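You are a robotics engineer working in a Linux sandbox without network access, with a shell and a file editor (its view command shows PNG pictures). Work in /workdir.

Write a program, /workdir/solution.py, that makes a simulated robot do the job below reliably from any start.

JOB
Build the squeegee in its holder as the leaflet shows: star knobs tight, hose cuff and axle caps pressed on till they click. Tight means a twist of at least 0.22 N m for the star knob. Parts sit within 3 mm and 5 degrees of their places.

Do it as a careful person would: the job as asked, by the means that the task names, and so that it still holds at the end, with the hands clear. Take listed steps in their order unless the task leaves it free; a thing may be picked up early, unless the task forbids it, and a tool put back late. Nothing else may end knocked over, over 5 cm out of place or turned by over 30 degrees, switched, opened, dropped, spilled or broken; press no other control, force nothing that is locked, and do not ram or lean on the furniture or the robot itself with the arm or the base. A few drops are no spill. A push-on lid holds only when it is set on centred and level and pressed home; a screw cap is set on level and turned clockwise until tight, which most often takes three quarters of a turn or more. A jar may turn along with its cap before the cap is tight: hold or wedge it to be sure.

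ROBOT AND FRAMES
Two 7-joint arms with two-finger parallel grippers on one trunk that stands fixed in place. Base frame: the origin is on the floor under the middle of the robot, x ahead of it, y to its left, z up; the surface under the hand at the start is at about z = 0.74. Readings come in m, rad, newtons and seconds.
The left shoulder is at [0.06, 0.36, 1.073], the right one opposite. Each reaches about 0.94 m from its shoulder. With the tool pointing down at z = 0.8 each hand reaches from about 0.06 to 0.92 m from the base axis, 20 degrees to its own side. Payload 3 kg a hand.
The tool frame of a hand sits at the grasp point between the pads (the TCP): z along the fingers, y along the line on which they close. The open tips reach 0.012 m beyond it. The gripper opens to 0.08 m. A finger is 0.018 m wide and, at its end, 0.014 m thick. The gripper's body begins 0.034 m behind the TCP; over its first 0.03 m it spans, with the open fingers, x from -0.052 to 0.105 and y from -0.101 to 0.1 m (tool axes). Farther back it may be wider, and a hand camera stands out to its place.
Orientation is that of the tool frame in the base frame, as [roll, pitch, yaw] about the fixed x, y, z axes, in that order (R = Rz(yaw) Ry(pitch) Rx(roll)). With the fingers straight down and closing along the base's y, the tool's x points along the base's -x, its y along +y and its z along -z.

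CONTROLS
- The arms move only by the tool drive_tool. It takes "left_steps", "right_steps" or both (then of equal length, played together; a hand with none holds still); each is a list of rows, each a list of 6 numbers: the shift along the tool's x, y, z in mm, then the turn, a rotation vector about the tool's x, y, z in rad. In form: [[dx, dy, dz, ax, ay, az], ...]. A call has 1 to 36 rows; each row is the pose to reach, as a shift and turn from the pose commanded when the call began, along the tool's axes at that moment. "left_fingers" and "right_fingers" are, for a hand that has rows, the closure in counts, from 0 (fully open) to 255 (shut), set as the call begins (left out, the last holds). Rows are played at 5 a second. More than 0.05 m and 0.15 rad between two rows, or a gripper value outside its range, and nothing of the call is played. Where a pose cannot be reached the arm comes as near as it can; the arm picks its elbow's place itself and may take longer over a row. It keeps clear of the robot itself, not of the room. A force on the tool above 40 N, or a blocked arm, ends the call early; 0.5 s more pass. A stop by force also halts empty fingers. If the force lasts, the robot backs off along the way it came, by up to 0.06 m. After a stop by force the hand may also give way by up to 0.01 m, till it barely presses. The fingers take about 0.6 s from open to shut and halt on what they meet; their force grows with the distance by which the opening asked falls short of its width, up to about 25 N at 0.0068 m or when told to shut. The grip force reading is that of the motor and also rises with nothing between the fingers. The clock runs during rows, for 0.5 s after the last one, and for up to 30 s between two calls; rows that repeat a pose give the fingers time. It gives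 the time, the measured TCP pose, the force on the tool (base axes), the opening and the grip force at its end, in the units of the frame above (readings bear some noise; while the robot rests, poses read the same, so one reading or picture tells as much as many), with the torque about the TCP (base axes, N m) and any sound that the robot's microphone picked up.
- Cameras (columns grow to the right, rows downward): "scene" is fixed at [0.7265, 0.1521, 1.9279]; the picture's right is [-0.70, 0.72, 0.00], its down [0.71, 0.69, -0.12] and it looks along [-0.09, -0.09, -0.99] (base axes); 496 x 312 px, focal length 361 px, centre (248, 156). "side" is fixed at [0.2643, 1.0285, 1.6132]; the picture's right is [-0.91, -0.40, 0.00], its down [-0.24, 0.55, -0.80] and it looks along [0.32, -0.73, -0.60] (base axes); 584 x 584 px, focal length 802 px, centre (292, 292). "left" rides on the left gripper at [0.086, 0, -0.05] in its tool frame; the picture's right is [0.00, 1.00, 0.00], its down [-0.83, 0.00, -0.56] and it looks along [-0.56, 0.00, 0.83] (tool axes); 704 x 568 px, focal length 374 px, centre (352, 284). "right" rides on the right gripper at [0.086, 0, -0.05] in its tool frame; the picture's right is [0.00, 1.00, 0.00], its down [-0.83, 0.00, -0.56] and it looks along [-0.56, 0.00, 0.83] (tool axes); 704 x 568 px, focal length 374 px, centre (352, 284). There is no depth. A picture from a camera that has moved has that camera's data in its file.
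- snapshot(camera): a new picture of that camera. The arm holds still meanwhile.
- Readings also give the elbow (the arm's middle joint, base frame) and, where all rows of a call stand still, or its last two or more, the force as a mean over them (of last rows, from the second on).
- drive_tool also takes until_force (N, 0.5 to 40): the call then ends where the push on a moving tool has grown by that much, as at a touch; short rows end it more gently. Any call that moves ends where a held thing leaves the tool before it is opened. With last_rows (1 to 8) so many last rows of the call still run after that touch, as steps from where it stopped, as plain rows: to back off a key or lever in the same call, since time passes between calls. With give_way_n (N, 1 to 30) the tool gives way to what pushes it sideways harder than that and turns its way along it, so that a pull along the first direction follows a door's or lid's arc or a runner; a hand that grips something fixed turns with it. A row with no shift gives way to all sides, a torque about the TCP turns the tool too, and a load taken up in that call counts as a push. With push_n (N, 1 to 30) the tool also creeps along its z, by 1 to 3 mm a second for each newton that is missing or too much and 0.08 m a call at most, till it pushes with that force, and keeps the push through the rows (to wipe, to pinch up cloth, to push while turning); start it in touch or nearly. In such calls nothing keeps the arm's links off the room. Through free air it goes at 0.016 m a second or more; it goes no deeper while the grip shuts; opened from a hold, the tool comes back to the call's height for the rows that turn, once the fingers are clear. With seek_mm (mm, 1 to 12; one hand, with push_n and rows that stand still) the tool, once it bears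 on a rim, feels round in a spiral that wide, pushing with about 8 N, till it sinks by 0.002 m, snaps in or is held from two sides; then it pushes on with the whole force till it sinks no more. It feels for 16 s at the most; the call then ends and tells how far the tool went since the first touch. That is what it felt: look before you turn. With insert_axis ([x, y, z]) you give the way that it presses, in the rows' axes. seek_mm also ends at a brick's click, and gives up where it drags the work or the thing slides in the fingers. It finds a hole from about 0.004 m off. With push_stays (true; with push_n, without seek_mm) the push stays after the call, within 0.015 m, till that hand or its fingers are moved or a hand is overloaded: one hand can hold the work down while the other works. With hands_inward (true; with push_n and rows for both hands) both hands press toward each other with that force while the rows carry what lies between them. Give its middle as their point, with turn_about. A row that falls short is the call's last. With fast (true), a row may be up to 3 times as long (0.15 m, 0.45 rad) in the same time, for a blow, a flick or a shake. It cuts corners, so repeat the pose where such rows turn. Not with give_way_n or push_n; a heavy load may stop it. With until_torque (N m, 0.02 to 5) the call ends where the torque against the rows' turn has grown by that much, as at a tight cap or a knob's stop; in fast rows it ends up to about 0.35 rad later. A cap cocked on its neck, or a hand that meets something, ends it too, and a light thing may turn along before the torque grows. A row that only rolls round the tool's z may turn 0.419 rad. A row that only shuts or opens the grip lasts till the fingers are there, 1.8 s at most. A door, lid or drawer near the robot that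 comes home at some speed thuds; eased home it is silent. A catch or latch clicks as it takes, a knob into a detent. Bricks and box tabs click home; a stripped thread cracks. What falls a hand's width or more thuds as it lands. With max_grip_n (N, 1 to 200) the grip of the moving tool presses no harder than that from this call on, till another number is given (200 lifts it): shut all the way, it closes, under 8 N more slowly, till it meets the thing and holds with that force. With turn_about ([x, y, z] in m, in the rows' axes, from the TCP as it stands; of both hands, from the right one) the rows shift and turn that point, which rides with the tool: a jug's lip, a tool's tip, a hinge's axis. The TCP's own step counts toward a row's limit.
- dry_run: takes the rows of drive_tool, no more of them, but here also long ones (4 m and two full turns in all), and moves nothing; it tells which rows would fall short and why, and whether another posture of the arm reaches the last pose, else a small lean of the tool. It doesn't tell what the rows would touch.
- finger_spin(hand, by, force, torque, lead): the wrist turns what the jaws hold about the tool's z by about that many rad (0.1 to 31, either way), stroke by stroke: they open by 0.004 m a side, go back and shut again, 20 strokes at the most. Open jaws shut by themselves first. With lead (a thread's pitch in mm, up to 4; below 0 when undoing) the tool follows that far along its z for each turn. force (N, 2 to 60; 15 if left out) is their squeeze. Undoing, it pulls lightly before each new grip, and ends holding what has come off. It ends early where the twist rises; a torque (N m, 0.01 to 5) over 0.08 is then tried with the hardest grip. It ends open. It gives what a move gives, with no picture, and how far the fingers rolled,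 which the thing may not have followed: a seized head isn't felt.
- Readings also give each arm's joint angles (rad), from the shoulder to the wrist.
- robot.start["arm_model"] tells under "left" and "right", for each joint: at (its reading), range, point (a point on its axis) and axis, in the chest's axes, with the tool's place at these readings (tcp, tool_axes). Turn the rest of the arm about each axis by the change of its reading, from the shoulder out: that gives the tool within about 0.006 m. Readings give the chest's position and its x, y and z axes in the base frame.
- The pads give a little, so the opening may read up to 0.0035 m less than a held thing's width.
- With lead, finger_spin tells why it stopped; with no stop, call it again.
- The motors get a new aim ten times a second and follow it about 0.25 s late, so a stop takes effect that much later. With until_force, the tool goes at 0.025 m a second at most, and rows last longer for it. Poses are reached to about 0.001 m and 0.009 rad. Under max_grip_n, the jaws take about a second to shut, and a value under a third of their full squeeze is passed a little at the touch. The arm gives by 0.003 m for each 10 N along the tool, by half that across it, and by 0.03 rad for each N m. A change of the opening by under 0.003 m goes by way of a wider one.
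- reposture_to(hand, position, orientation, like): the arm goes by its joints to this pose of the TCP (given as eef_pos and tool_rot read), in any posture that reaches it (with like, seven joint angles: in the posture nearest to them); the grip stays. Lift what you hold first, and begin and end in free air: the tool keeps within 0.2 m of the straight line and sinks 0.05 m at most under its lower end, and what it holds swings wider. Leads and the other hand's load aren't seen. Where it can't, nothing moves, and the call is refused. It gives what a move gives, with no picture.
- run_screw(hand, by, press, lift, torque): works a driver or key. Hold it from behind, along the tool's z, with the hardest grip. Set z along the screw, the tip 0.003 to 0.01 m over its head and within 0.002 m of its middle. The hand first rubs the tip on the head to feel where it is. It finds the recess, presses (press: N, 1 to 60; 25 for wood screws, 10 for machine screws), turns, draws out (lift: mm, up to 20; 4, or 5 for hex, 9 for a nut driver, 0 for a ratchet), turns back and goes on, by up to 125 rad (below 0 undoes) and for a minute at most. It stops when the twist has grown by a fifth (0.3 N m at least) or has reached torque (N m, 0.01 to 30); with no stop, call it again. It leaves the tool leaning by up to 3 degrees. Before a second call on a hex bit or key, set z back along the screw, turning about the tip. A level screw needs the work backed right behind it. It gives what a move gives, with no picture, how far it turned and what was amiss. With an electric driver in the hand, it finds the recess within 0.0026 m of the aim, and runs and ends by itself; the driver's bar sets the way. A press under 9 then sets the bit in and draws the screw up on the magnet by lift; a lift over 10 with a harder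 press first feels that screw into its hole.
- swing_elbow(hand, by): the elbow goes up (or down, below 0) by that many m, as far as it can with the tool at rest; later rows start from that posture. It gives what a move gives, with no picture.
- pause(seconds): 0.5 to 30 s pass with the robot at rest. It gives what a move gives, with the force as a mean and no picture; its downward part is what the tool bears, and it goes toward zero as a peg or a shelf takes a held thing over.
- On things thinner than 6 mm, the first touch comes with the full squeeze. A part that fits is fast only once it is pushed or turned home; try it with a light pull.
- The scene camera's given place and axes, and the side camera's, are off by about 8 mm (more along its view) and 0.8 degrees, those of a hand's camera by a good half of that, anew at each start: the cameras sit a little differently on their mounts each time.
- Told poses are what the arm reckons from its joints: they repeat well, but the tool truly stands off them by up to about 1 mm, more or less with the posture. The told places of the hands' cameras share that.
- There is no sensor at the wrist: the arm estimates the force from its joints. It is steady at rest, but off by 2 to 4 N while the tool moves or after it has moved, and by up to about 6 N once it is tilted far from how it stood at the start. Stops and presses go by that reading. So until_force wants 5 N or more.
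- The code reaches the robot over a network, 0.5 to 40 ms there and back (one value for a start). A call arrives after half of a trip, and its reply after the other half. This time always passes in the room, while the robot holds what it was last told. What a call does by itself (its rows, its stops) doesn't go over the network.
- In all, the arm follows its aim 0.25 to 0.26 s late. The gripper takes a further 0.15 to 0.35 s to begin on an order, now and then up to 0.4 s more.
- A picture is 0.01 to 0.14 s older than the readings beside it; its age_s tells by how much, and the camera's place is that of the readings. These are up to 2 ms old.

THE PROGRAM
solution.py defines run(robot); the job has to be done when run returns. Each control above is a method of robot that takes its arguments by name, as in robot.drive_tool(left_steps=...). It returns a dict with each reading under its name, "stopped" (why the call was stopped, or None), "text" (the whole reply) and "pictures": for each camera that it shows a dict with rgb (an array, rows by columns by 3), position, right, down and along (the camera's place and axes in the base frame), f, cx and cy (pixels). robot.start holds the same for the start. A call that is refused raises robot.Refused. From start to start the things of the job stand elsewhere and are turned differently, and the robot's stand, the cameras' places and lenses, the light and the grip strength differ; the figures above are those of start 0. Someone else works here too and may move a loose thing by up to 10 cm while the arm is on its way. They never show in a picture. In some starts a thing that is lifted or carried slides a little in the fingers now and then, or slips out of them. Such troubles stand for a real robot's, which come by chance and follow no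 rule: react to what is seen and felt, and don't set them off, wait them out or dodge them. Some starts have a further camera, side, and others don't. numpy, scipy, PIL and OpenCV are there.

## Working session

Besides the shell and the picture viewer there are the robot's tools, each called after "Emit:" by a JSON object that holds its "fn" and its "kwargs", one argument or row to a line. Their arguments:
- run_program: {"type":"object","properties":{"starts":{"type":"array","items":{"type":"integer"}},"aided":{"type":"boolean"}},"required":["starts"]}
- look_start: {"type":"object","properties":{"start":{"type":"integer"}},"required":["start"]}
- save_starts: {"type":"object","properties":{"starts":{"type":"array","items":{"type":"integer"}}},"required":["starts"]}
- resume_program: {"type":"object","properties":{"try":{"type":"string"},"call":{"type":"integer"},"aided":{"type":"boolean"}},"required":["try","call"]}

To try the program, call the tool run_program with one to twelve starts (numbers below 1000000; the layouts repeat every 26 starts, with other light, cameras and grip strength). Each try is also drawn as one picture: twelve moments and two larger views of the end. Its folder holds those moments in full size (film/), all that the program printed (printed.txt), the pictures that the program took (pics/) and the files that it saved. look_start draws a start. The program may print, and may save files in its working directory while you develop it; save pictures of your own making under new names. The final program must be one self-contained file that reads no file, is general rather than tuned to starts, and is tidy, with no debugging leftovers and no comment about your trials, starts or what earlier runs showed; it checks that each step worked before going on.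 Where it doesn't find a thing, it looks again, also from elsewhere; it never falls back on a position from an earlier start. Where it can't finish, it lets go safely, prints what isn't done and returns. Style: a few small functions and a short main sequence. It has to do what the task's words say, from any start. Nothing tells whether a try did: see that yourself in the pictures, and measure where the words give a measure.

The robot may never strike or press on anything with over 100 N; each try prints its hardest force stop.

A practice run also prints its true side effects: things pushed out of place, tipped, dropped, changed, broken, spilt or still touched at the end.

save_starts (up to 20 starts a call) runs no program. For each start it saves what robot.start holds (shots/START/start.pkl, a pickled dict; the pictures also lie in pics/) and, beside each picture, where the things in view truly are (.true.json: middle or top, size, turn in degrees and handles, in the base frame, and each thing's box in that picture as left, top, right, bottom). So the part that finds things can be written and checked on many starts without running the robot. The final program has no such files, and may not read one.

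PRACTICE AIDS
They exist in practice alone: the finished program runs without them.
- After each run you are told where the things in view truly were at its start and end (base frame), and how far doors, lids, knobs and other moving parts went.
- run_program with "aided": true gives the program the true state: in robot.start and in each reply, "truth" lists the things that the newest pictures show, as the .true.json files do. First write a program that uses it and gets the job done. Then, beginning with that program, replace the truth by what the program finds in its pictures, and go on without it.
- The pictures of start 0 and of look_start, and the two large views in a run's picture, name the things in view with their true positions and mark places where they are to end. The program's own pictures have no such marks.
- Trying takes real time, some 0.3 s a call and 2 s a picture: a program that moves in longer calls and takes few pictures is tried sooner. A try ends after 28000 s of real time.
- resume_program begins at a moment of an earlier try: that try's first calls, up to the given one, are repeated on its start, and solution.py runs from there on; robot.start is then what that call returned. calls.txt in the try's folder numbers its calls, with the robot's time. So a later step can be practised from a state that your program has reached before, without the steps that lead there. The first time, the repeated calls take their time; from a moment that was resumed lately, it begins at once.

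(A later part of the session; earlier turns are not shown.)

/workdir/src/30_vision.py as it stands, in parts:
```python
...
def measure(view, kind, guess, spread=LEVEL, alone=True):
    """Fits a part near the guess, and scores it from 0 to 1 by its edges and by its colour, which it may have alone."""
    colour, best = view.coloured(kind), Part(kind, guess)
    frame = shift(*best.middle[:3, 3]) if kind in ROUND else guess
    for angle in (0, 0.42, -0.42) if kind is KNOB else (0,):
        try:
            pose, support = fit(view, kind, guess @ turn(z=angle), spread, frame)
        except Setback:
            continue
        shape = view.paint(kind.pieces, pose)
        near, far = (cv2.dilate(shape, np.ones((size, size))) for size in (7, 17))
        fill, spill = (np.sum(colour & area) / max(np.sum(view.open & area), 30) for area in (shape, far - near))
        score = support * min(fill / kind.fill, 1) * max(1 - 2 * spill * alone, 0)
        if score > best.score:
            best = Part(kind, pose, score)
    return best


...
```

Emit:
{"fn": "run_program", "kwargs": {
  "starts": [114,109,104,105,110,113,118,119,122,124,129,133],
  "aided": true
}}

```text
start 114: the program ran to its end; ended at 697 s after 256 calls; force stops 0; side effects: none; picture: runs/031_start114/film.png
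truly, at the start (base frame, m): notched rubber strip middle [0.657, 0.05, 0.764], turned -90.0 degrees; plain rubber strip middle [0.588, 0.049, 0.764], turned -98.0 degrees; clamp cover middle [0.734, 0.048, 0.744], turned -91.0 degrees; thick washer middle [0.717, 0.559, 0.744], turned 165.0 degrees; thick washer middle [0.615, 0.42, 0.744], turned -21.0 degrees; thick washer middle [0.842, -0.274, 0.744], turned -118.0 degrees; thick washer middle [0.611, -0.399, 0.744], turned -4.0 degrees; flanged bush middle [0.708, 0.361, 0.75], turned -9.0 degrees; bumper wheel middle [0.703, 0.293, 0.748], turned -84.0 degrees; flanged bush middle [0.635, -0.165, 0.75], turned -85.0 degrees; bumper wheel middle [0.703, -0.199, 0.748], turned -91.0 degrees; neck seal middle [0.679, 0.465, 0.744], turned -163.0 degrees; debris grid middle [0.7, -0.364, 0.749], turned -105.0 degrees; star knob middle [0.878, 0.335, 0.753], turned 156.0 degrees; star knob middle [0.599, 0.286, 0.753], turned 18.0 degrees; star knob middle [0.616, -0.258, 0.753], turned 150.0 degrees
truly, at the end (base frame, m): notched rubber strip middle [0.628, 0.053, 0.756], turned -89.0 degrees; plain rubber strip middle [0.562, 0.048, 0.754], turned -90.0 degrees; clamp cover middle [0.734, 0.048, 0.744], turned -91.0 degrees; thick washer middle [0.717, 0.559, 0.744], turned 165.0 degrees; thick washer middle [0.615, 0.42, 0.744], turned -21.0 degrees; thick washer middle [0.842, -0.274, 0.744], turned -118.0 degrees; thick washer middle [0.611, -0.399, 0.744], turned -4.0 degrees; flanged bush middle [0.708, 0.361, 0.75], turned -9.0 degrees; bumper wheel middle [0.703, 0.293, 0.748], turned -84.0 degrees; flanged bush middle [0.635, -0.165, 0.75], turned -85.0 degrees; bumper wheel middle [0.703,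 -0.199, 0.748], turned -91.0 degrees; neck seal middle [0.679, 0.465, 0.744], turned -163.0 degrees; debris grid middle [0.7, -0.364, 0.749], turned -105.0 degrees; star knob middle [0.878, 0.335, 0.753], turned 156.0 degrees; star knob middle [0.599, 0.286, 0.753], turned 18.0 degrees; star knob middle [0.616, -0.258, 0.753], turned 150.0 degrees
The squeegee is built.
real s 1575 cpu 249

start 109: the program ran to its end; ended at 423 s after 167 calls; force stops 0; side effects: none; picture: runs/031_start109/film.png
truly, at the start (base frame, m): notched rubber strip middle [0.65, 0.165, 0.764], turned -90.0 degrees; plain rubber strip middle [0.592, 0.145, 0.764], turned -88.0 degrees; clamp cover middle [0.732, 0.158, 0.744], turned -93.0 degrees; thick washer middle [0.846, 0.579, 0.744], turned 55.0 degrees; thick washer middle [0.717, 0.372, 0.744], turned -4.0 degrees; thick washer middle [0.575, -0.34, 0.744], turned 97.0 degrees; thick washer middle [0.589, -0.271, 0.744], turned -34.0 degrees; flanged bush middle [0.758, 0.523, 0.75], turned 117.0 degrees; bumper wheel middle [0.739, 0.455, 0.748], turned 32.0 degrees; flanged bush middle [0.689, -0.299, 0.75], turned -168.0 degrees; bumper wheel middle [0.691, -0.215, 0.748], turned 121.0 degrees; neck seal middle [0.633, 0.469, 0.744], turned -77.0 degrees; debris grid middle [0.714, -0.066, 0.749], turned -179.0 degrees; star knob middle [0.9, 0.537, 0.753], turned 90.0 degrees; star knob middle [0.664, 0.573, 0.753], turned 1.0 degrees; star knob middle [0.653, -0.09, 0.753], turned 147.0 degrees
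truly, at the end (base frame, m): notched rubber strip middle [0.902, 0.156, 0.775], turned -115.0 degrees; plain rubber strip middle [0.795, 0.151, 0.777], turned -90.0 degrees; clamp cover middle [0.732, 0.158, 0.744], turned -93.0 degrees; thick washer middle [0.846, 0.579, 0.744], turned 55.0 degrees; thick washer middle [0.717, 0.372, 0.744], turned -4.0 degrees; thick washer middle [0.575, -0.34, 0.744], turned 97.0 degrees; thick washer middle [0.589, -0.271, 0.744], turned -34.0 degrees; flanged bush middle [0.758, 0.523, 0.75], turned 117.0 degrees; bumper wheel middle [0.739, 0.455, 0.748], turned 32.0 degrees; flanged bush middle [0.689, -0.299, 0.75], turned -168.0 degrees; bumper wheel middle [0.691, -0.215, 0.748], turned 121.0 degrees; neck seal middle [0.633, 0.469, 0.744], turned -77.0 degrees; debris grid middle [0.714, -0.066, 0.749], turned -179.0 degrees; star knob middle [0.9, 0.537, 0.753], turned 90.0 degrees; star knob middle [0.664, 0.573, 0.753], turned 1.0 degrees; star knob middle [0.653, -0.09, 0.753], turned 147.0 degrees
The squeegee is built.
real s 1242 cpu 184

start 104: the program ran to its end; ended at 506 s after 182 calls; force stops 0; side effects: none; picture: runs/031_start104/film.png
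truly, at the start (base frame, m): notched rubber strip middle [0.657, -0.05, 0.764], turned -90.0 degrees; plain rubber strip middle [0.597, -0.077, 0.764], turned -86.0 degrees; clamp cover middle [0.72, -0.05, 0.744], turned -90.0 degrees; thick washer middle [0.884, 0.318, 0.744], turned 49.0 degrees; thick washer middle [0.691, 0.377, 0.744], turned 38.0 degrees; thick washer middle [0.739, -0.286, 0.744], turned 111.0 degrees; thick washer middle [0.674, -0.349, 0.744], turned 84.0 degrees; flanged bush middle [0.67, 0.206, 0.75], turned 164.0 degrees; bumper wheel middle [0.689, 0.285, 0.748], turned 15.0 degrees; flanged bush middle [0.69, -0.4, 0.75], turned 142.0 degrees; bumper wheel middle [0.717, -0.593, 0.748], turned -27.0 degrees; neck seal middle [0.623, 0.431, 0.744], turned 15.0 degrees; debris grid middle [0.785, -0.259, 0.749], turned 41.0 degrees; star knob middle [0.721, 0.207, 0.753], turned -178.0 degrees; star knob middle [0.889, 0.221, 0.753], turned 33.0 degrees; star knob middle [0.765, -0.351, 0.753], turned -51.0 degrees
truly, at the end (base frame, m): notched rubber strip middle [0.716, -0.054, 0.773], turned -90.0 degrees; plain rubber strip middle [0.795, -0.05, 0.777], turned -90.0 degrees; clamp cover middle [0.72, -0.05, 0.744], turned -90.0 degrees; thick washer middle [0.884, 0.318, 0.744], turned 49.0 degrees; thick washer middle [0.691, 0.377, 0.744], turned 38.0 degrees; thick washer middle [0.739, -0.286, 0.744], turned 111.0 degrees; thick washer middle [0.674, -0.349, 0.744], turned 84.0 degrees; flanged bush middle [0.67, 0.206, 0.75], turned 164.0 degrees; bumper wheel middle [0.689, 0.285, 0.748], turned 15.0 degrees; flanged bush middle [0.69, -0.4, 0.75], turned 142.0 degrees; bumper wheel middle [0.717, -0.593, 0.748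], turned -27.0 degrees; neck seal middle [0.623, 0.431, 0.744], turned 15.0 degrees; debris grid middle [0.785, -0.259, 0.749], turned 41.0 degrees; star knob middle [0.721, 0.207, 0.753], turned -178.0 degrees; star knob middle [0.889, 0.221, 0.753], turned 33.0 degrees; star knob middle [0.765, -0.351, 0.753], turned -51.0 degrees
The squeegee is built.
real s 1377 cpu 241

start 105: the program ran to its end; ended at 516 s after 203 calls; force stops 0; side effects: none; picture: runs/031_start105/film.png
truly, at the start (base frame, m): notched rubber strip middle [0.657, -0.077, 0.764], turned -90.0 degrees; plain rubber strip middle [0.602, -0.032, 0.764], turned -89.0 degrees; clamp cover middle [0.733, -0.053, 0.744], turned -89.0 degrees; thick washer middle [0.625, 0.424, 0.744], turned 2.0 degrees; thick washer middle [0.683, 0.204, 0.744], turned 137.0 degrees; thick washer middle [0.777, -0.271, 0.744], turned -158.0 degrees; thick washer middle [0.676, -0.482, 0.744], turned 13.0 degrees; flanged bush middle [0.652, 0.484, 0.75], turned -83.0 degrees; bumper wheel middle [0.762, 0.2, 0.748], turned 156.0 degrees; flanged bush middle [0.861, -0.319, 0.75], turned 39.0 degrees; bumper wheel middle [0.669, -0.398, 0.748], turned -109.0 degrees; neck seal middle [0.641, 0.276, 0.744], turned 59.0 degrees; debris grid middle [0.83, -0.427, 0.749], turned 103.0 degrees; star knob middle [0.626, 0.207, 0.753], turned -76.0 degrees; star knob middle [0.724, 0.29, 0.753], turned 113.0 degrees; star knob middle [0.725, -0.304, 0.753], turned -93.0 degrees
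truly, at the end (base frame, m): notched rubber strip middle [0.936, -0.064, 0.764], turned -95.0 degrees; plain rubber strip middle [0.796, -0.051, 0.777], turned -90.0 degrees; clamp cover middle [0.733, -0.053, 0.744], turned -89.0 degrees; thick washer middle [0.625, 0.424, 0.744], turned 2.0 degrees; thick washer middle [0.683, 0.204, 0.744], turned 137.0 degrees; thick washer middle [0.777, -0.271, 0.744], turned -158.0 degrees; thick washer middle [0.676, -0.482, 0.744], turned 13.0 degrees; flanged bush middle [0.652, 0.484, 0.75], turned -83.0 degrees; bumper wheel middle [0.762, 0.2, 0.748], turned 156.0 degrees; flanged bush middle [0.861, -0.319, 0.75], turned 39.0 degrees; bumper wheel middle [0.669, -0.398, 0.748], turned -109.0 degrees; neck seal middle [0.641, 0.276, 0.744], turned 59.0 degrees; debris grid middle [0.83, -0.427, 0.749], turned 103.0 degrees; star knob middle [0.626, 0.207, 0.753], turned -76.0 degrees; star knob middle [0.724, 0.29, 0.753], turned 113.0 degrees; star knob middle [0.725, -0.304, 0.753], turned -93.0 degrees
The squeegee is built.
real s 1250 cpu 169

start 110: the program ran to its end; ended at 289 s after 114 calls; force stops 0; side effects: none; picture: runs/031_start110/film.png
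truly, at the start (base frame, m): notched rubber strip middle [0.657, -0.05, 0.764], turned -90.0 degrees; plain rubber strip middle [0.595, -0.014, 0.764], turned -87.0 degrees; clamp cover middle [0.738, -0.101, 0.744], turned -87.0 degrees; thick washer middle [0.873, 0.298, 0.744], turned 22.0 degrees; thick washer middle [0.691, 0.285, 0.744], turned 141.0 degrees; thick washer middle [0.696, -0.309, 0.744], turned -10.0 degrees; thick washer middle [0.889, -0.301, 0.744], turned -24.0 degrees; flanged bush middle [0.668, 0.398, 0.75], turned -179.0 degrees; bumper wheel middle [0.809, 0.215, 0.748], turned 153.0 degrees; flanged bush middle [0.599, -0.241, 0.75], turned -167.0 degrees; bumper wheel middle [0.84, -0.428, 0.748], turned 111.0 degrees; neck seal middle [0.606, 0.41, 0.744], turned 139.0 degrees; debris grid middle [0.645, -0.26, 0.749], turned -139.0 degrees; star knob middle [0.828, 0.395, 0.753], turned -174.0 degrees; star knob middle [0.692, 0.223, 0.753], turned -19.0 degrees; star knob middle [0.662, -0.403, 0.753], turned 35.0 degrees
truly, at the end (base frame, m): notched rubber strip middle [0.741, -0.05, 0.76], turned -88.0 degrees; plain rubber strip middle [0.796, -0.05, 0.777], turned -90.0 degrees; clamp cover middle [0.738, -0.101, 0.744], turned -87.0 degrees; thick washer middle [0.873, 0.298, 0.744], turned 22.0 degrees; thick washer middle [0.691, 0.285, 0.744], turned 141.0 degrees; thick washer middle [0.696, -0.309, 0.744], turned -10.0 degrees; thick washer middle [0.889, -0.301, 0.744], turned -24.0 degrees; flanged bush middle [0.668, 0.398, 0.75], turned -179.0 degrees; bumper wheel middle [0.809, 0.215, 0.748], turned 153.0 degrees; flanged bush middle [0.599, -0.241, 0.75], turned -167.0 degrees; bumper wheel middle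 [0.84, -0.428, 0.748], turned 111.0 degrees; neck seal middle [0.606, 0.41, 0.744], turned 139.0 degrees; debris grid middle [0.645, -0.26, 0.749], turned -139.0 degrees; star knob middle [0.828, 0.395, 0.753], turned -174.0 degrees; star knob middle [0.692, 0.223, 0.753], turned -19.0 degrees; star knob middle [0.662, -0.403, 0.753], turned 35.0 degrees
The squeegee is built.
real s 809 cpu 110

start 113: the program ran to its end; ended at 300 s after 120 calls; force stops 0; side effects: none; picture: runs/031_start113/film.png
truly, at the start (base frame, m): notched rubber strip middle [0.657, 0.05, 0.764], turned -90.0 degrees; plain rubber strip middle [0.612, 0.05, 0.764], turned -90.0 degrees; clamp cover middle [0.72, 0.05, 0.744], turned -90.0 degrees; thick washer middle [0.771, 0.346, 0.744], turned 119.0 degrees; thick washer middle [0.611, 0.365, 0.744], turned -86.0 degrees; thick washer middle [0.565, -0.105, 0.744], turned -48.0 degrees; thick washer middle [0.587, -0.176, 0.744], turned -15.0 degrees; flanged bush middle [0.837, 0.543, 0.75], turned 48.0 degrees; bumper wheel middle [0.602, 0.521, 0.748], turned -24.0 degrees; flanged bush middle [0.802, -0.179, 0.75], turned -68.0 degrees; bumper wheel middle [0.616, -0.297, 0.748], turned 73.0 degrees; neck seal middle [0.726, 0.462, 0.744], turned 85.0 degrees; debris grid middle [0.842, -0.25, 0.749], turned 95.0 degrees; star knob middle [0.939, 0.343, 0.753], turned -49.0 degrees; star knob middle [0.688, 0.276, 0.753], turned -32.0 degrees; star knob middle [0.697, -0.156, 0.753], turned -85.0 degrees
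truly, at the end (base frame, m): notched rubber strip middle [0.779, 0.051, 0.772], turned -89.0 degrees; plain rubber strip middle [0.796, 0.051, 0.777], turned -90.0 degrees; clamp cover middle [0.72, 0.05, 0.744], turned -90.0 degrees; thick washer middle [0.771, 0.346, 0.744], turned 119.0 degrees; thick washer middle [0.611, 0.365, 0.744], turned -86.0 degrees; thick washer middle [0.565, -0.105, 0.744], turned -48.0 degrees; thick washer middle [0.587, -0.176, 0.744], turned -15.0 degrees; flanged bush middle [0.837, 0.543, 0.75], turned 48.0 degrees; bumper wheel middle [0.602, 0.521, 0.748], turned -24.0 degrees; flanged bush middle [0.802, -0.179, 0.75], turned -68.0 degrees; bumper wheel middle [0.616, -0.297, 0.748], turned 73.0 degrees; neck seal middle [0.726, 0.462, 0.744], turned 85.0 degrees; debris grid middle [0.842, -0.25, 0.749], turned 95.0 degrees; star knob middle [0.939, 0.343, 0.753], turned -49.0 degrees; star knob middle [0.688, 0.276, 0.753], turned -32.0 degrees; star knob middle [0.697, -0.156, 0.753], turned -85.0 degrees
The squeegee is built.
real s 872 cpu 122

start 118: the program ran to its end; ended at 392 s after 146 calls; force stops 0; side effects: none; picture: runs/031_start118/film.png
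truly, at the start (base frame, m): notched rubber strip middle [0.655, 0.063, 0.764], turned -90.0 degrees; plain rubber strip middle [0.595, 0.055, 0.764], turned -87.0 degrees; clamp cover middle [0.731, 0.041, 0.744], turned -91.0 degrees; thick washer middle [0.881, 0.316, 0.744], turned 23.0 degrees; thick washer middle [0.765, 0.272, 0.744], turned 125.0 degrees; thick washer middle [0.719, -0.42, 0.744], turned -83.0 degrees; thick washer middle [0.673, -0.353, 0.744], turned -149.0 degrees; flanged bush middle [0.815, 0.312, 0.75], turned 137.0 degrees; bumper wheel middle [0.67, 0.317, 0.748], turned -5.0 degrees; flanged bush middle [0.728, -0.303, 0.75], turned 145.0 degrees; bumper wheel middle [0.875, -0.282, 0.748], turned -70.0 degrees; neck seal middle [0.76, 0.566, 0.744], turned -2.0 degrees; debris grid middle [0.603, -0.355, 0.749], turned -62.0 degrees; star knob middle [0.75, 0.353, 0.753], turned -168.0 degrees; star knob middle [0.731, 0.422, 0.753], turned 86.0 degrees; star knob middle [0.788, -0.283, 0.753], turned 47.0 degrees
truly, at the end (base frame, m): notched rubber strip middle [0.839, 0.051, 0.777], turned -90.0 degrees; plain rubber strip middle [0.766, 0.051, 0.771], turned -88.0 degrees; clamp cover middle [0.731, 0.041, 0.744], turned -91.0 degrees; thick washer middle [0.881, 0.316, 0.744], turned 23.0 degrees; thick washer middle [0.765, 0.272, 0.744], turned 125.0 degrees; thick washer middle [0.719, -0.42, 0.744], turned -83.0 degrees; thick washer middle [0.673, -0.353, 0.744], turned -149.0 degrees; flanged bush middle [0.815, 0.312, 0.75], turned 137.0 degrees; bumper wheel middle [0.67, 0.317, 0.748], turned -5.0 degrees; flanged bush middle [0.728, -0.303, 0.75], turned 145.0 degrees; bumper wheel middle [0.875, -0.282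, 0.748], turned -70.0 degrees; neck seal middle [0.76, 0.566, 0.744], turned -2.0 degrees; debris grid middle [0.603, -0.355, 0.749], turned -62.0 degrees; star knob middle [0.75, 0.353, 0.753], turned -168.0 degrees; star knob middle [0.731, 0.422, 0.753], turned 86.0 degrees; star knob middle [0.788, -0.283, 0.753], turned 47.0 degrees
The squeegee is built.
real s 1170 cpu 164

start 119: the program ran to its end; ended at 415 s after 157 calls; force stops 0; side effects: none; picture: runs/031_start119/film.png
truly, at the start (base frame, m): notched rubber strip middle [0.657, -0.05, 0.764], turned -90.0 degrees; plain rubber strip middle [0.612, -0.05, 0.764], turned -90.0 degrees; clamp cover middle [0.737, -0.03, 0.744], turned -91.0 degrees; thick washer middle [0.617, 0.212, 0.744], turned 110.0 degrees; thick washer middle [0.592, 0.406, 0.744], turned 104.0 degrees; thick washer middle [0.729, -0.313, 0.744], turned 173.0 degrees; thick washer middle [0.734, -0.269, 0.744], turned -113.0 degrees; flanged bush middle [0.672, 0.299, 0.75], turned 53.0 degrees; bumper wheel middle [0.691, 0.22, 0.748], turned -66.0 degrees; flanged bush middle [0.566, -0.159, 0.75], turned 15.0 degrees; bumper wheel middle [0.92, -0.305, 0.748], turned -96.0 degrees; neck seal middle [0.724, 0.387, 0.744], turned 31.0 degrees; debris grid middle [0.614, -0.549, 0.749], turned 79.0 degrees; star knob middle [0.832, 0.247, 0.753], turned 30.0 degrees; star knob middle [0.861, 0.328, 0.753], turned -110.0 degrees; star knob middle [0.668, -0.385, 0.753], turned 106.0 degrees
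truly, at the end (base frame, m): notched rubber strip middle [0.795, -0.049, 0.777], turned -90.0 degrees; plain rubber strip middle [0.614, -0.047, 0.756], turned -93.0 degrees; clamp cover middle [0.737, -0.03, 0.744], turned -91.0 degrees; thick washer middle [0.617, 0.212, 0.744], turned 110.0 degrees; thick washer middle [0.592, 0.406, 0.744], turned 104.0 degrees; thick washer middle [0.729, -0.313, 0.744], turned 173.0 degrees; thick washer middle [0.734, -0.269, 0.744], turned -113.0 degrees; flanged bush middle [0.672, 0.299, 0.75], turned 53.0 degrees; bumper wheel middle [0.691, 0.22, 0.748], turned -66.0 degrees; flanged bush middle [0.566, -0.159, 0.75], turned 15.0 degrees; bumper wheel middle [0.92, -0.305, 0.748], turned -96.0 degrees; neck seal middle [0.724, 0.387, 0.744], turned 31.0 degrees; debris grid middle [0.614, -0.549, 0.749], turned 79.0 degrees; star knob middle [0.832, 0.247, 0.753], turned 30.0 degrees; star knob middle [0.861, 0.328, 0.753], turned -110.0 degrees; star knob middle [0.668, -0.385, 0.753], turned 106.0 degrees
The squeegee is built.
real s 1243 cpu 196

start 122: the program ran to its end; ended at 387 s after 131 calls; force stops 0; side effects: none; picture: runs/031_start122/film.png
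truly, at the start (base frame, m): notched rubber strip middle [0.655, 0.063, 0.764], turned -89.0 degrees; plain rubber strip middle [0.575, 0.063, 0.764], turned -90.0 degrees; clamp cover middle [0.72, 0.05, 0.744], turned -90.0 degrees; thick washer middle [0.786, 0.387, 0.744], turned 4.0 degrees; thick washer middle [0.645, 0.408, 0.744], turned -180.0 degrees; thick washer middle [0.632, -0.141, 0.744], turned 76.0 degrees; thick washer middle [0.621, -0.215, 0.744], turned 22.0 degrees; flanged bush middle [0.751, 0.581, 0.75], turned -173.0 degrees; bumper wheel middle [0.841, 0.303, 0.748], turned -133.0 degrees; flanged bush middle [0.642, -0.39, 0.75], turned 119.0 degrees; bumper wheel middle [0.721, -0.259, 0.748], turned -158.0 degrees; neck seal middle [0.74, 0.312, 0.744], turned -92.0 degrees; debris grid middle [0.77, -0.151, 0.749], turned 174.0 degrees; star knob middle [0.713, 0.252, 0.753], turned 8.0 degrees; star knob middle [0.623, 0.348, 0.753], turned 84.0 degrees; star knob middle [0.687, -0.164, 0.753], turned -29.0 degrees
truly, at the end (base frame, m): notched rubber strip middle [0.694, 0.089, 0.763], turned -88.0 degrees; plain rubber strip middle [0.794, 0.052, 0.815], turned -88.0 degrees; clamp cover middle [0.72, 0.05, 0.744], turned -90.0 degrees; thick washer middle [0.786, 0.387, 0.744], turned 4.0 degrees; thick washer middle [0.645, 0.408, 0.744], turned -180.0 degrees; thick washer middle [0.632, -0.141, 0.744], turned 76.0 degrees; thick washer middle [0.621, -0.215, 0.744], turned 22.0 degrees; flanged bush middle [0.751, 0.581, 0.75], turned -173.0 degrees; bumper wheel middle [0.841, 0.303, 0.748], turned -133.0 degrees; flanged bush middle [0.642, -0.39, 0.75], turned 119.0 degrees; bumper wheel middle [0.721, -0.259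, 0.748], turned -158.0 degrees; neck seal middle [0.74, 0.312, 0.744], turned -92.0 degrees; debris grid middle [0.77, -0.151, 0.749], turned 174.0 degrees; star knob middle [0.713, 0.252, 0.753], turned 8.0 degrees; star knob middle [0.623, 0.348, 0.753], turned 84.0 degrees; star knob middle [0.687, -0.164, 0.753], turned -29.0 degrees
The squeegee is built.
real s 1216 cpu 204

start 124: the program ran to its end; ended at 391 s after 141 calls; force stops 0; side effects: none; picture: runs/031_start124/film.png
truly, at the start (base frame, m): notched rubber strip middle [0.657, 0.05, 0.764], turned -90.0 degrees; plain rubber strip middle [0.612, 0.05, 0.764], turned -90.0 degrees; clamp cover middle [0.732, 0.097, 0.744], turned -91.0 degrees; thick washer middle [0.564, 0.071, 0.744], turned 113.0 degrees; thick washer middle [0.73, 0.457, 0.744], turned 158.0 degrees; thick washer middle [0.831, -0.235, 0.744], turned 62.0 degrees; thick washer middle [0.769, -0.121, 0.744], turned 128.0 degrees; flanged bush middle [0.658, 0.291, 0.75], turned 158.0 degrees; bumper wheel middle [0.866, 0.323, 0.748], turned 94.0 degrees; flanged bush middle [0.596, -0.394, 0.75], turned -109.0 degrees; bumper wheel middle [0.634, -0.282, 0.748], turned -148.0 degrees; neck seal middle [0.707, 0.356, 0.744], turned 47.0 degrees; debris grid middle [0.654, -0.39, 0.749], turned -110.0 degrees; star knob middle [0.935, 0.394, 0.753], turned 62.0 degrees; star knob middle [0.604, 0.548, 0.753], turned -3.0 degrees; star knob middle [0.927, -0.262, 0.753], turned 121.0 degrees
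truly, at the end (base frame, m): notched rubber strip middle [0.657, 0.05, 0.764], turned -90.0 degrees; plain rubber strip middle [0.632, 0.015, 0.764], turned -82.0 degrees; clamp cover middle [0.732, 0.097, 0.744], turned -91.0 degrees; thick washer middle [0.564, 0.071, 0.744], turned 113.0 degrees; thick washer middle [0.73, 0.457, 0.744], turned 158.0 degrees; thick washer middle [0.831, -0.235, 0.744], turned 62.0 degrees; thick washer middle [0.769, -0.121, 0.744], turned 128.0 degrees; flanged bush middle [0.658, 0.291, 0.75], turned 158.0 degrees; bumper wheel middle [0.866, 0.323, 0.748], turned 94.0 degrees; flanged bush middle [0.596, -0.394, 0.75], turned -109.0 degrees; bumper wheel middle [0.634, -0.282, 0.748], turned -148.0 degrees; neck seal middle [0.707, 0.356, 0.744], turned 47.0 degrees; debris grid middle [0.654, -0.39, 0.749], turned -110.0 degrees; star knob middle [0.935, 0.394, 0.753], turned 62.0 degrees; star knob middle [0.604, 0.548, 0.753], turned -3.0 degrees; star knob middle [0.927, -0.262, 0.753], turned 121.0 degrees
The squeegee is built.
real s 1090 cpu 163

start 129: the program ran to its end; ended at 735 s after 303 calls; force stops 0; side effects: none; picture: runs/031_start129/film.png
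truly, at the start (base frame, m): notched rubber strip middle [0.657, 0.0, 0.764], turned -90.0 degrees; plain rubber strip middle [0.59, 0.022, 0.764], turned -90.0 degrees; clamp cover middle [0.72, 0.0, 0.744], turned -90.0 degrees; thick washer middle [0.857, 0.246, 0.744], turned 34.0 degrees; thick washer middle [0.62, 0.242, 0.744], turned -126.0 degrees; thick washer middle [0.633, -0.457, 0.744], turned -81.0 degrees; thick washer middle [0.809, -0.22, 0.744], turned 62.0 degrees; flanged bush middle [0.804, 0.434, 0.75], turned -172.0 degrees; bumper wheel middle [0.654, 0.336, 0.748], turned 139.0 degrees; flanged bush middle [0.844, -0.378, 0.75], turned -23.0 degrees; bumper wheel middle [0.868, -0.295, 0.748], turned -115.0 degrees; neck seal middle [0.864, 0.335, 0.744], turned -93.0 degrees; debris grid middle [0.724, -0.411, 0.749], turned -132.0 degrees; star knob middle [0.707, 0.213, 0.753], turned 144.0 degrees; star knob middle [0.77, 0.232, 0.753], turned 79.0 degrees; star knob middle [0.861, -0.085, 0.753], turned 147.0 degrees
truly, at the end (base frame, m): notched rubber strip middle [0.839, 0.0, 0.777], turned -90.0 degrees; plain rubber strip middle [0.796, 0.001, 0.777], turned -90.0 degrees; clamp cover middle [0.72, 0.0, 0.744], turned -90.0 degrees; thick washer middle [0.857, 0.246, 0.744], turned 34.0 degrees; thick washer middle [0.62, 0.242, 0.744], turned -126.0 degrees; thick washer middle [0.633, -0.457, 0.744], turned -81.0 degrees; thick washer middle [0.809, -0.22, 0.744], turned 62.0 degrees; flanged bush middle [0.804, 0.434, 0.75], turned -172.0 degrees; bumper wheel middle [0.654, 0.336, 0.748], turned 139.0 degrees; flanged bush middle [0.844, -0.378, 0.75], turned -23.0 degrees; bumper wheel middle [0.868, -0.295, 0.748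], turned -115.0 degrees; neck seal middle [0.864, 0.335, 0.744], turned -93.0 degrees; debris grid middle [0.724, -0.411, 0.749], turned -132.0 degrees; star knob middle [0.684, 0.511, 0.753], turned 174.0 degrees; star knob middle [0.684, 0.421, 0.753], turned 73.0 degrees; star knob middle [0.686, -0.51, 0.753], turned 144.0 degrees
The squeegee is built.
real s 1453 cpu 173

start 133: the program ran to its end; ended at 569 s after 233 calls; force stops 1, the hardest at 40 N; side effects: none; picture: runs/031_start133/film.png
truly, at the start (base frame, m): notched rubber strip middle [0.657, 0.1, 0.764], turned -90.0 degrees; plain rubber strip middle [0.612, 0.1, 0.764], turned -90.0 degrees; clamp cover middle [0.736, 0.115, 0.744], turned -90.0 degrees; thick washer middle [0.565, 0.209, 0.744], turned 2.0 degrees; thick washer middle [0.728, 0.344, 0.744], turned 105.0 degrees; thick washer middle [0.616, -0.223, 0.744], turned -87.0 degrees; thick washer middle [0.565, 0.023, 0.744], turned 123.0 degrees; flanged bush middle [0.639, 0.404, 0.75], turned -17.0 degrees; bumper wheel middle [0.636, 0.475, 0.748], turned 63.0 degrees; flanged bush middle [0.917, -0.152, 0.75], turned -53.0 degrees; bumper wheel middle [0.738, -0.157, 0.748], turned 79.0 degrees; neck seal middle [0.755, 0.494, 0.744], turned 173.0 degrees; debris grid middle [0.675, -0.272, 0.749], turned 45.0 degrees; star knob middle [0.834, 0.427, 0.753], turned 42.0 degrees; star knob middle [0.618, 0.342, 0.753], turned 58.0 degrees; star knob middle [0.658, -0.141, 0.753], turned 110.0 degrees
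truly, at the end (base frame, m): notched rubber strip middle [0.658, 0.1, 0.764], turned -89.0 degrees; plain rubber strip middle [0.676, 0.099, 0.764], turned -90.0 degrees; clamp cover middle [0.736, 0.115, 0.744], turned -90.0 degrees; thick washer middle [0.565, 0.209, 0.744], turned 2.0 degrees; thick washer middle [0.728, 0.344, 0.744], turned 105.0 degrees; thick washer middle [0.616, -0.223, 0.744], turned -87.0 degrees; thick washer middle [0.565, 0.023, 0.744], turned 123.0 degrees; flanged bush middle [0.639, 0.404, 0.75], turned -17.0 degrees; bumper wheel middle [0.636, 0.475, 0.748], turned 63.0 degrees; flanged bush middle [0.746, -0.351, 0.75], turned -66.0 degrees; bumper wheel middle [0.744, -0.231, 0.748], turned 80.0 degrees; neck seal middle [0.755, 0.494, 0.744], turned 173.0 degrees; debris grid middle [0.675, -0.272, 0.749], turned 45.0 degrees; star knob middle [0.834, 0.427, 0.753], turned 42.0 degrees; star knob middle [0.618, 0.342, 0.753], turned 58.0 degrees; star knob middle [0.658, -0.141, 0.753], turned 110.0 degrees
The squeegee is built.
real s 1332 cpu 197
```

```bash
cd /workdir; for s in 114 109 104 105 110 113; do echo "== $s"; grep 'TROUBLE\|FALLEN\|LIFT\|PRINT\|GAVE\|Error' runs/031_start$s/trace.txt | sed 's/ rubber strip//g; s/Setback: //' | grep -v 'dropped on\|is built\|real s' | cut -c1-170 | awk '{k=$0; sub(/^\[[^]]*\] /,"",k); if (!(substr(k,1,22) in seen) || k ~ /TROUBLE/) print; seen[substr(k,1,22)]=1}' | head -16; done
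```

```text
== 114
[130 c49 v17 388] TROUBLE plain 0.35 [] [('notched', [0.62, 0.051, 0.756], -91.0, 86), ('plain r', [0.643, 0.052, 0.759], -90.0, 78)]
[142 c57 v20 482] FALLEN plain 0.89 [0.642 0.052 0.757] z [-0.98  0.    0.22] x [0.22 0.02 0.98]
[142 c57 v20 483] LIFT 0.89 [0.6422 0.0515 0.7569] [-0.98  0.    0.22] 1.92 ('right', [15.1, -120.1, 24.5], np.float64(0.069))
[161 c60 v21 494] LIFT 0.68 [0.6428 0.0556 0.7528] [-0.98  0.    0.22] 2.47 ('right', [24.6, -159.2, 24.5], np.float64(0.069))
[224 c83 v25 694] PRINT the plain was not found.
[235 c86 v27 770] FALLEN plain 0.88 [0.583 0.052 0.76 ] z [-0.96  0.18 -0.19] x [-0.19  0.04  0.98]
[235 c86 v27 770] LIFT 0.88 [0.5828 0.0525 0.7597] [-0.96  0.18 -0.19] 1.67 ('left', [15.1, 119.4, 24.5], np.float64(0.069))
[251 c88 v28 779] LIFT 0.79 [0.5834 0.0526 0.7583] [-0.97  0.18 -0.18] 1.92 ('left', [15.1, 120.1, 24.5], np.float64(0.069))
[318 c115 v34 962] FALLEN plain 0.86 [0.568 0.051 0.754] z [-0.99 -0.07  0.08] x [0.08 0.03 1.  ]
[318 c115 v34 963] LIFT 0.86 [0.5679 0.051  0.7538] [-0.99 -0.07  0.08] 1.52 ('right', [11.4, -100.2, 24.5], np.float64(0.069))
[335 c118 v35 975] LIFT 0.75 [0.5685 0.0512 0.7543] [-1.   -0.06  0.07] 1.52 ('right', [11.4, -100.2, 24.5], np.float64(0.069))
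[342 c123 v35 983] PRINT the fingers struck the plain.
[351 c129 v37 1030] FALLEN plain 0.78 [0.568 0.05  0.754] z [-1.   -0.06  0.06] x [0.06 0.02 1.  ]
[351 c129 v37 1031] LIFT 0.78 [0.5676 0.0497 0.7541] [-1.   -0.06  0.06] 1.52 ('right', [11.4, -100.2, 24.5], np.float64(0.069))
[377 c139 v38 1051] GAVE UP plain
[397 c146 v41 1105] PRINT the notched was not found.
== 109
[126 c49 v17 325] TROUBLE plain 0.3 [] [('notched', [0.65, 0.165, 0.764], -90.0, 0), ('plain r', [0.653, 0.147, 0.813], -88.0, 0)]
[149 c60 v22 461] FALLEN plain 0.72 [0.65  0.146 0.815] z [ 0.03 -0.01  1.  ] x [ 1.    0.03 -0.03]
[149 c60 v22 461] LIFT 0.72 [0.6504 0.1464 0.8154] [ 0.03 -0.01  1.  ] -0.3 ('left', [8.4, 100.0, 47.5], 0.0296)
[162 c62 v23 469] LIFT 0.66 [0.6513 0.1512 0.8145] [0.01 0.   1.  ] -0.3 ('left', [8.4, 100.0, 47.5], 0.0296)
[200 c76 v26 613] PRINT the plain was not found.
[208 c79 v28 676] FALLEN plain 0.79 [0.593 0.152 0.754] z [-0.99  0.12  0.07] x [ 0.07 -0.01  1.  ]
[208 c79 v28 677] LIFT 0.79 [0.5931 0.152  0.7544] [-0.99  0.12  0.07] 2.32 ('right', [19.1, -120.3, 24.5], np.float64(0.069))
[226 c82 v29 693] LIFT 0.83 [0.5929 0.1538 0.7548] [-0.99  0.12  0.07] 2.32 ('right', [19.1, -120.3, 24.5], np.float64(0.069))
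[321 c125 v36 887] TROUBLE notched 0.85 [] [('notched', [0.902, 0.156, 0.775], -115.0, 86), ('plain r', [0.795, 0.151, 0.777], -90.0, 0)]
[347 c139 v43 1005] FALLEN notched 0.69 [0.903 0.152 0.766] z [-0.89  0.45  0.06] x [0.17 0.22 0.96]
[347 c139 v43 1005] LIFT 0.69 [0.9027 0.1521 0.7659] [-0.89  0.45  0.06] inf None
[347 c139 v43 1005] PRINT the hands can't get at the notched.
[392 c157 v55 1174] FALLEN notched 0.66 [0.903 0.151 0.764] z [-0.9   0.44  0.05] x [0.16 0.22 0.96]
[392 c157 v55 1174] LIFT 0.66 [0.9027 0.1512 0.7642] [-0.9   0.44  0.05] inf None
[414 c166 v61 1236] LIFT 0.69 [0.9029 0.151  0.7638] [-0.89  0.44  0.05] inf None
[414 c166 v61 1236] GAVE UP notched
== 104
[123 c50 v17 325] TROUBLE plain 0.15 [] [('notched', [0.658, -0.05, 0.764], -90.0, 0), ('plain r', [0.574, -0.061, 0.756], -70.0, 86)]
[135 c58 v20 410] FALLEN plain 0.89 [ 0.573 -0.063  0.753] z [-0.94 -0.34  0.07] x [0.07 0.02 1.  ]
[135 c58 v20 411] LIFT 0.89 [ 0.5735 -0.0626  0.7533] [-0.94 -0.34  0.07] 1.67 ('left', [15.1, 119.4, 24.5], np.float64(0.069))
[153 c61 v21 423] LIFT 0.82 [ 0.5739 -0.0617  0.7535] [-0.94 -0.34  0.07] 1.67 ('left', [15.1, 119.4, 24.5], np.float64(0.069))
[202 c81 v24 523] PRINT the plain is not where it was.
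[220 c89 v28 634] FALLEN plain 0.79 [ 0.615 -0.101  0.765] z [0.03 0.01 1.  ] x [ 1.    0.02 -0.03]
[287 c116 v34 767] TROUBLE notched 0.7 [] [('notched', [0.716, -0.054, 0.773], -90.0, 180), ('plain r', [0.795, -0.05, 0.777], -90.0, 0)]
[320 c130 v41 932] FALLEN notched 0.68 [ 0.716 -0.054  0.765] z [-0.01  0.05  1.  ] x [-1.   -0.   -0.01]
[345 c136 v44 1020] PRINT the notched was not found.
[373 c145 v50 1132] FALLEN notched 0.67 [ 0.715 -0.055  0.773] z [-0.01 -0.    1.  ] x [-1.   -0.01 -0.01]
[373 c145 v50 1132] LIFT 0.67 [ 0.7148 -0.0548  0.7731] [-0.01 -0.    1.  ] -0.3 ('right', [8.4, -100.0, 47.5], 0.0296)
[390 c148 v51 1144] LIFT 0.5 [ 0.7172 -0.0563  0.7525] [0.   0.13 0.99] inf None
[390 c148 v51 1144] PRINT the hands can't get at the notched.
[474 c175 v66 1331] FALLEN notched 0.66 [ 0.716 -0.053  0.766] z [-0.01  0.04  1.  ] x [-1.   -0.01 -0.  ]
[498 c181 v69 1370] GAVE UP notched
== 105
[125 c50 v17 292] TROUBLE plain 0.45 [] [('notched', [0.619, -0.075, 0.756], -93.0, 86), ('plain r', [0.664, -0.042, 0.758], -96.0, 80)]
[136 c58 v20 371] FALLEN plain 0.73 [ 0.664 -0.042  0.756] z [-0.98  0.1   0.16] x [ 0.16 -0.04  0.99]
[136 c58 v20 373] LIFT 0.73 [ 0.6637 -0.0417  0.7565] [-0.98  0.1   0.16] 2.07 ('right', [19.0, -118.6, 24.5], np.float64(0.069))
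[151 c60 v21 383] LIFT 0.71 [ 0.6637 -0.0418  0.751 ] [-0.98  0.1   0.17] 3.12 ('right', [28.7, -159.9, 24.5], np.float64(0.069))
[164 c66 v22 402] PRINT the plain has slid in the fingers.
[184 c77 v24 465] FALLEN plain 0.74 [ 0.663 -0.042  0.756] z [-0.98  0.1   0.16] x [ 0.15 -0.03  0.99]
[184 c77 v24 465] LIFT 0.74 [ 0.6628 -0.0417  0.7563] [-0.98  0.1   0.16] 2.07 ('right', [19.0, -118.6, 24.5], np.float64(0.069))
[198 c79 v25 475] LIFT 0.66 [ 0.6634 -0.0409  0.7539] [-0.98  0.1   0.17] 2.87 ('right', [28.5, -158.1, 24.5], np.float64(0.069))
[260 c103 v29 637] PRINT the plain was not found.
[268 c106 v31 702] FALLEN plain 0.76 [ 0.62  -0.051  0.763] z [-0.96  0.19  0.21] x [ 0.2  -0.06  0.98]
[268 c106 v31 703] LIFT 0.76 [ 0.6202 -0.0507  0.763 ] [-0.96  0.19  0.21] 1.27 ('left', [11.4, 99.5, 24.5], np.float64(0.069))
[286 c109 v32 714] LIFT 0.82 [ 0.6211 -0.0512  0.764 ] [-0.96  0.19  0.2 ] 1.27 ('left', [11.4, 99.5, 24.5], np.float64(0.069))
[438 c173 v43 1008] TROUBLE notched 1.0 [] [('notched', [0.936, -0.064, 0.764], -95.0, 109), ('plain r', [0.796, -0.051, 0.777], -90.0, 0)]
[458 c184 v48 1099] FALLEN notched 0.74 [ 0.936 -0.071  0.763] z [-0.94  0.08 -0.32] x [-0.32 -0.07  0.94]
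[458 c184 v48 1099] LIFT 0.74 [ 0.9359 -0.0708  0.7628] [-0.94  0.08 -0.32] inf None
[458 c184 v48 1099] PRINT the hands can't get at the notched.
== 110
[125 c50 v17 330] TROUBLE plain 0.4 [] [('notched', [0.657, -0.05, 0.764], -90.0, 0), ('plain r', [0.717, -0.031, 0.771], -90.0, 13)]
[138 c58 v20 426] FALLEN plain 0.81 [ 0.716 -0.031  0.772] z [0.2  0.03 0.98] x [ 0.98 -0.01 -0.2 ]
[138 c58 v20 426] LIFT 0.81 [ 0.7155 -0.0313  0.7724] [0.2  0.03 0.98] -0.3 ('left', [8.4, 100.0, 47.5], 0.0296)
[156 c61 v21 437] LIFT 0.6 [ 0.7137 -0.0317  0.77  ] [0.26 0.03 0.97] 0.0 ('left', [8.4, 100.0, 47.5], 0.0296)
[231 c96 v27 580] TROUBLE notched 0.3 [] [('notched', [0.741, -0.05, 0.76], -88.0, 86), ('plain r', [0.796, -0.05, 0.777], -90.0, 0)]
[243 c104 v30 645] FALLEN notched 0.81 [ 0.741 -0.05   0.763] z [1.   0.04 0.08] x [ 0.08 -0.03 -1.  ]
[243 c104 v30 646] LIFT 0.81 [ 0.7408 -0.0504  0.7631] [1.   0.04 0.08] inf None
[243 c104 v30 646] PRINT the hands can't get at the notched.
[254 c107 v32 700] FALLEN notched 0.79 [ 0.741 -0.051  0.763] z [1.   0.04 0.08] x [ 0.08 -0.02 -1.  ]
[254 c107 v32 701] LIFT 0.79 [ 0.7409 -0.0509  0.7631] [1.   0.04 0.08] inf None
[265 c110 v34 750] FALLEN notched 0.78 [ 0.741 -0.05   0.763] z [1.   0.04 0.08] x [ 0.08 -0.03 -1.  ]
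[265 c110 v34 751] LIFT 0.78 [ 0.7408 -0.0505  0.7632] [1.   0.04 0.08] inf None
[276 c113 v36 803] FALLEN notched 0.8 [ 0.741 -0.05   0.763] z [1.   0.04 0.08] x [ 0.08 -0.03 -1.  ]
[276 c113 v36 805] LIFT 0.8 [ 0.7408 -0.0505  0.7632] [1.   0.04 0.08] inf None
[276 c113 v36 805] GAVE UP notched
== 113
[122 c49 v17 320] TROUBLE plain 0.6 [] [('notched', [0.657, 0.05, 0.764], -90.0, 0), ('plain r', [0.742, 0.05, 0.773], -91.0, 0)]
[134 c57 v20 400] FALLEN plain 0.72 [0.74  0.05  0.774] z [-0.01  0.01  1.  ] x [ 1.   -0.02  0.01]
[134 c57 v20 400] LIFT 0.72 [0.7398 0.0495 0.7744] [-0.01  0.01  1.  ] -0.3 ('left', [8.4, 100.0, 47.5], 0.0296)
[150 c59 v21 408] LIFT 0.73 [0.7401 0.0482 0.7743] [0. 0. 1.] -0.3 ('left', [8.4, 100.0, 47.5], 0.0296)
[225 c93 v27 575] TROUBLE notched 0.6 [] [('notched', [0.779, 0.051, 0.772], -89.0, 0), ('plain r', [0.796, 0.051, 0.777], -90.0, 0)]
[237 c101 v30 639] FALLEN notched 0.72 [0.777 0.049 0.774] z [-0.01  0.    1.  ] x [1.   0.01 0.01]
[237 c101 v30 641] LIFT 0.72 [0.7772 0.0492 0.7741] [-0.01  0.    1.  ] inf None
[237 c101 v30 641] PRINT the hands can't get at the notched.
[254 c107 v34 709] FALLEN notched 0.74 [0.776 0.05  0.775] z [0.05 0.02 1.  ] x [ 1.    0.01 -0.05]
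[254 c107 v34 709] LIFT 0.74 [0.776  0.0505 0.7745] [0.05 0.02 1.  ] inf None
[272 c113 v38 792] LIFT 0.74 [0.7745 0.0493 0.7758] [0.13 0.01 0.99] inf None
[289 c119 v42 867] LIFT 0.74 [0.7745 0.0514 0.7755] [0.13 0.03 0.99] inf None
[289 c119 v42 867] GAVE UP notched
```

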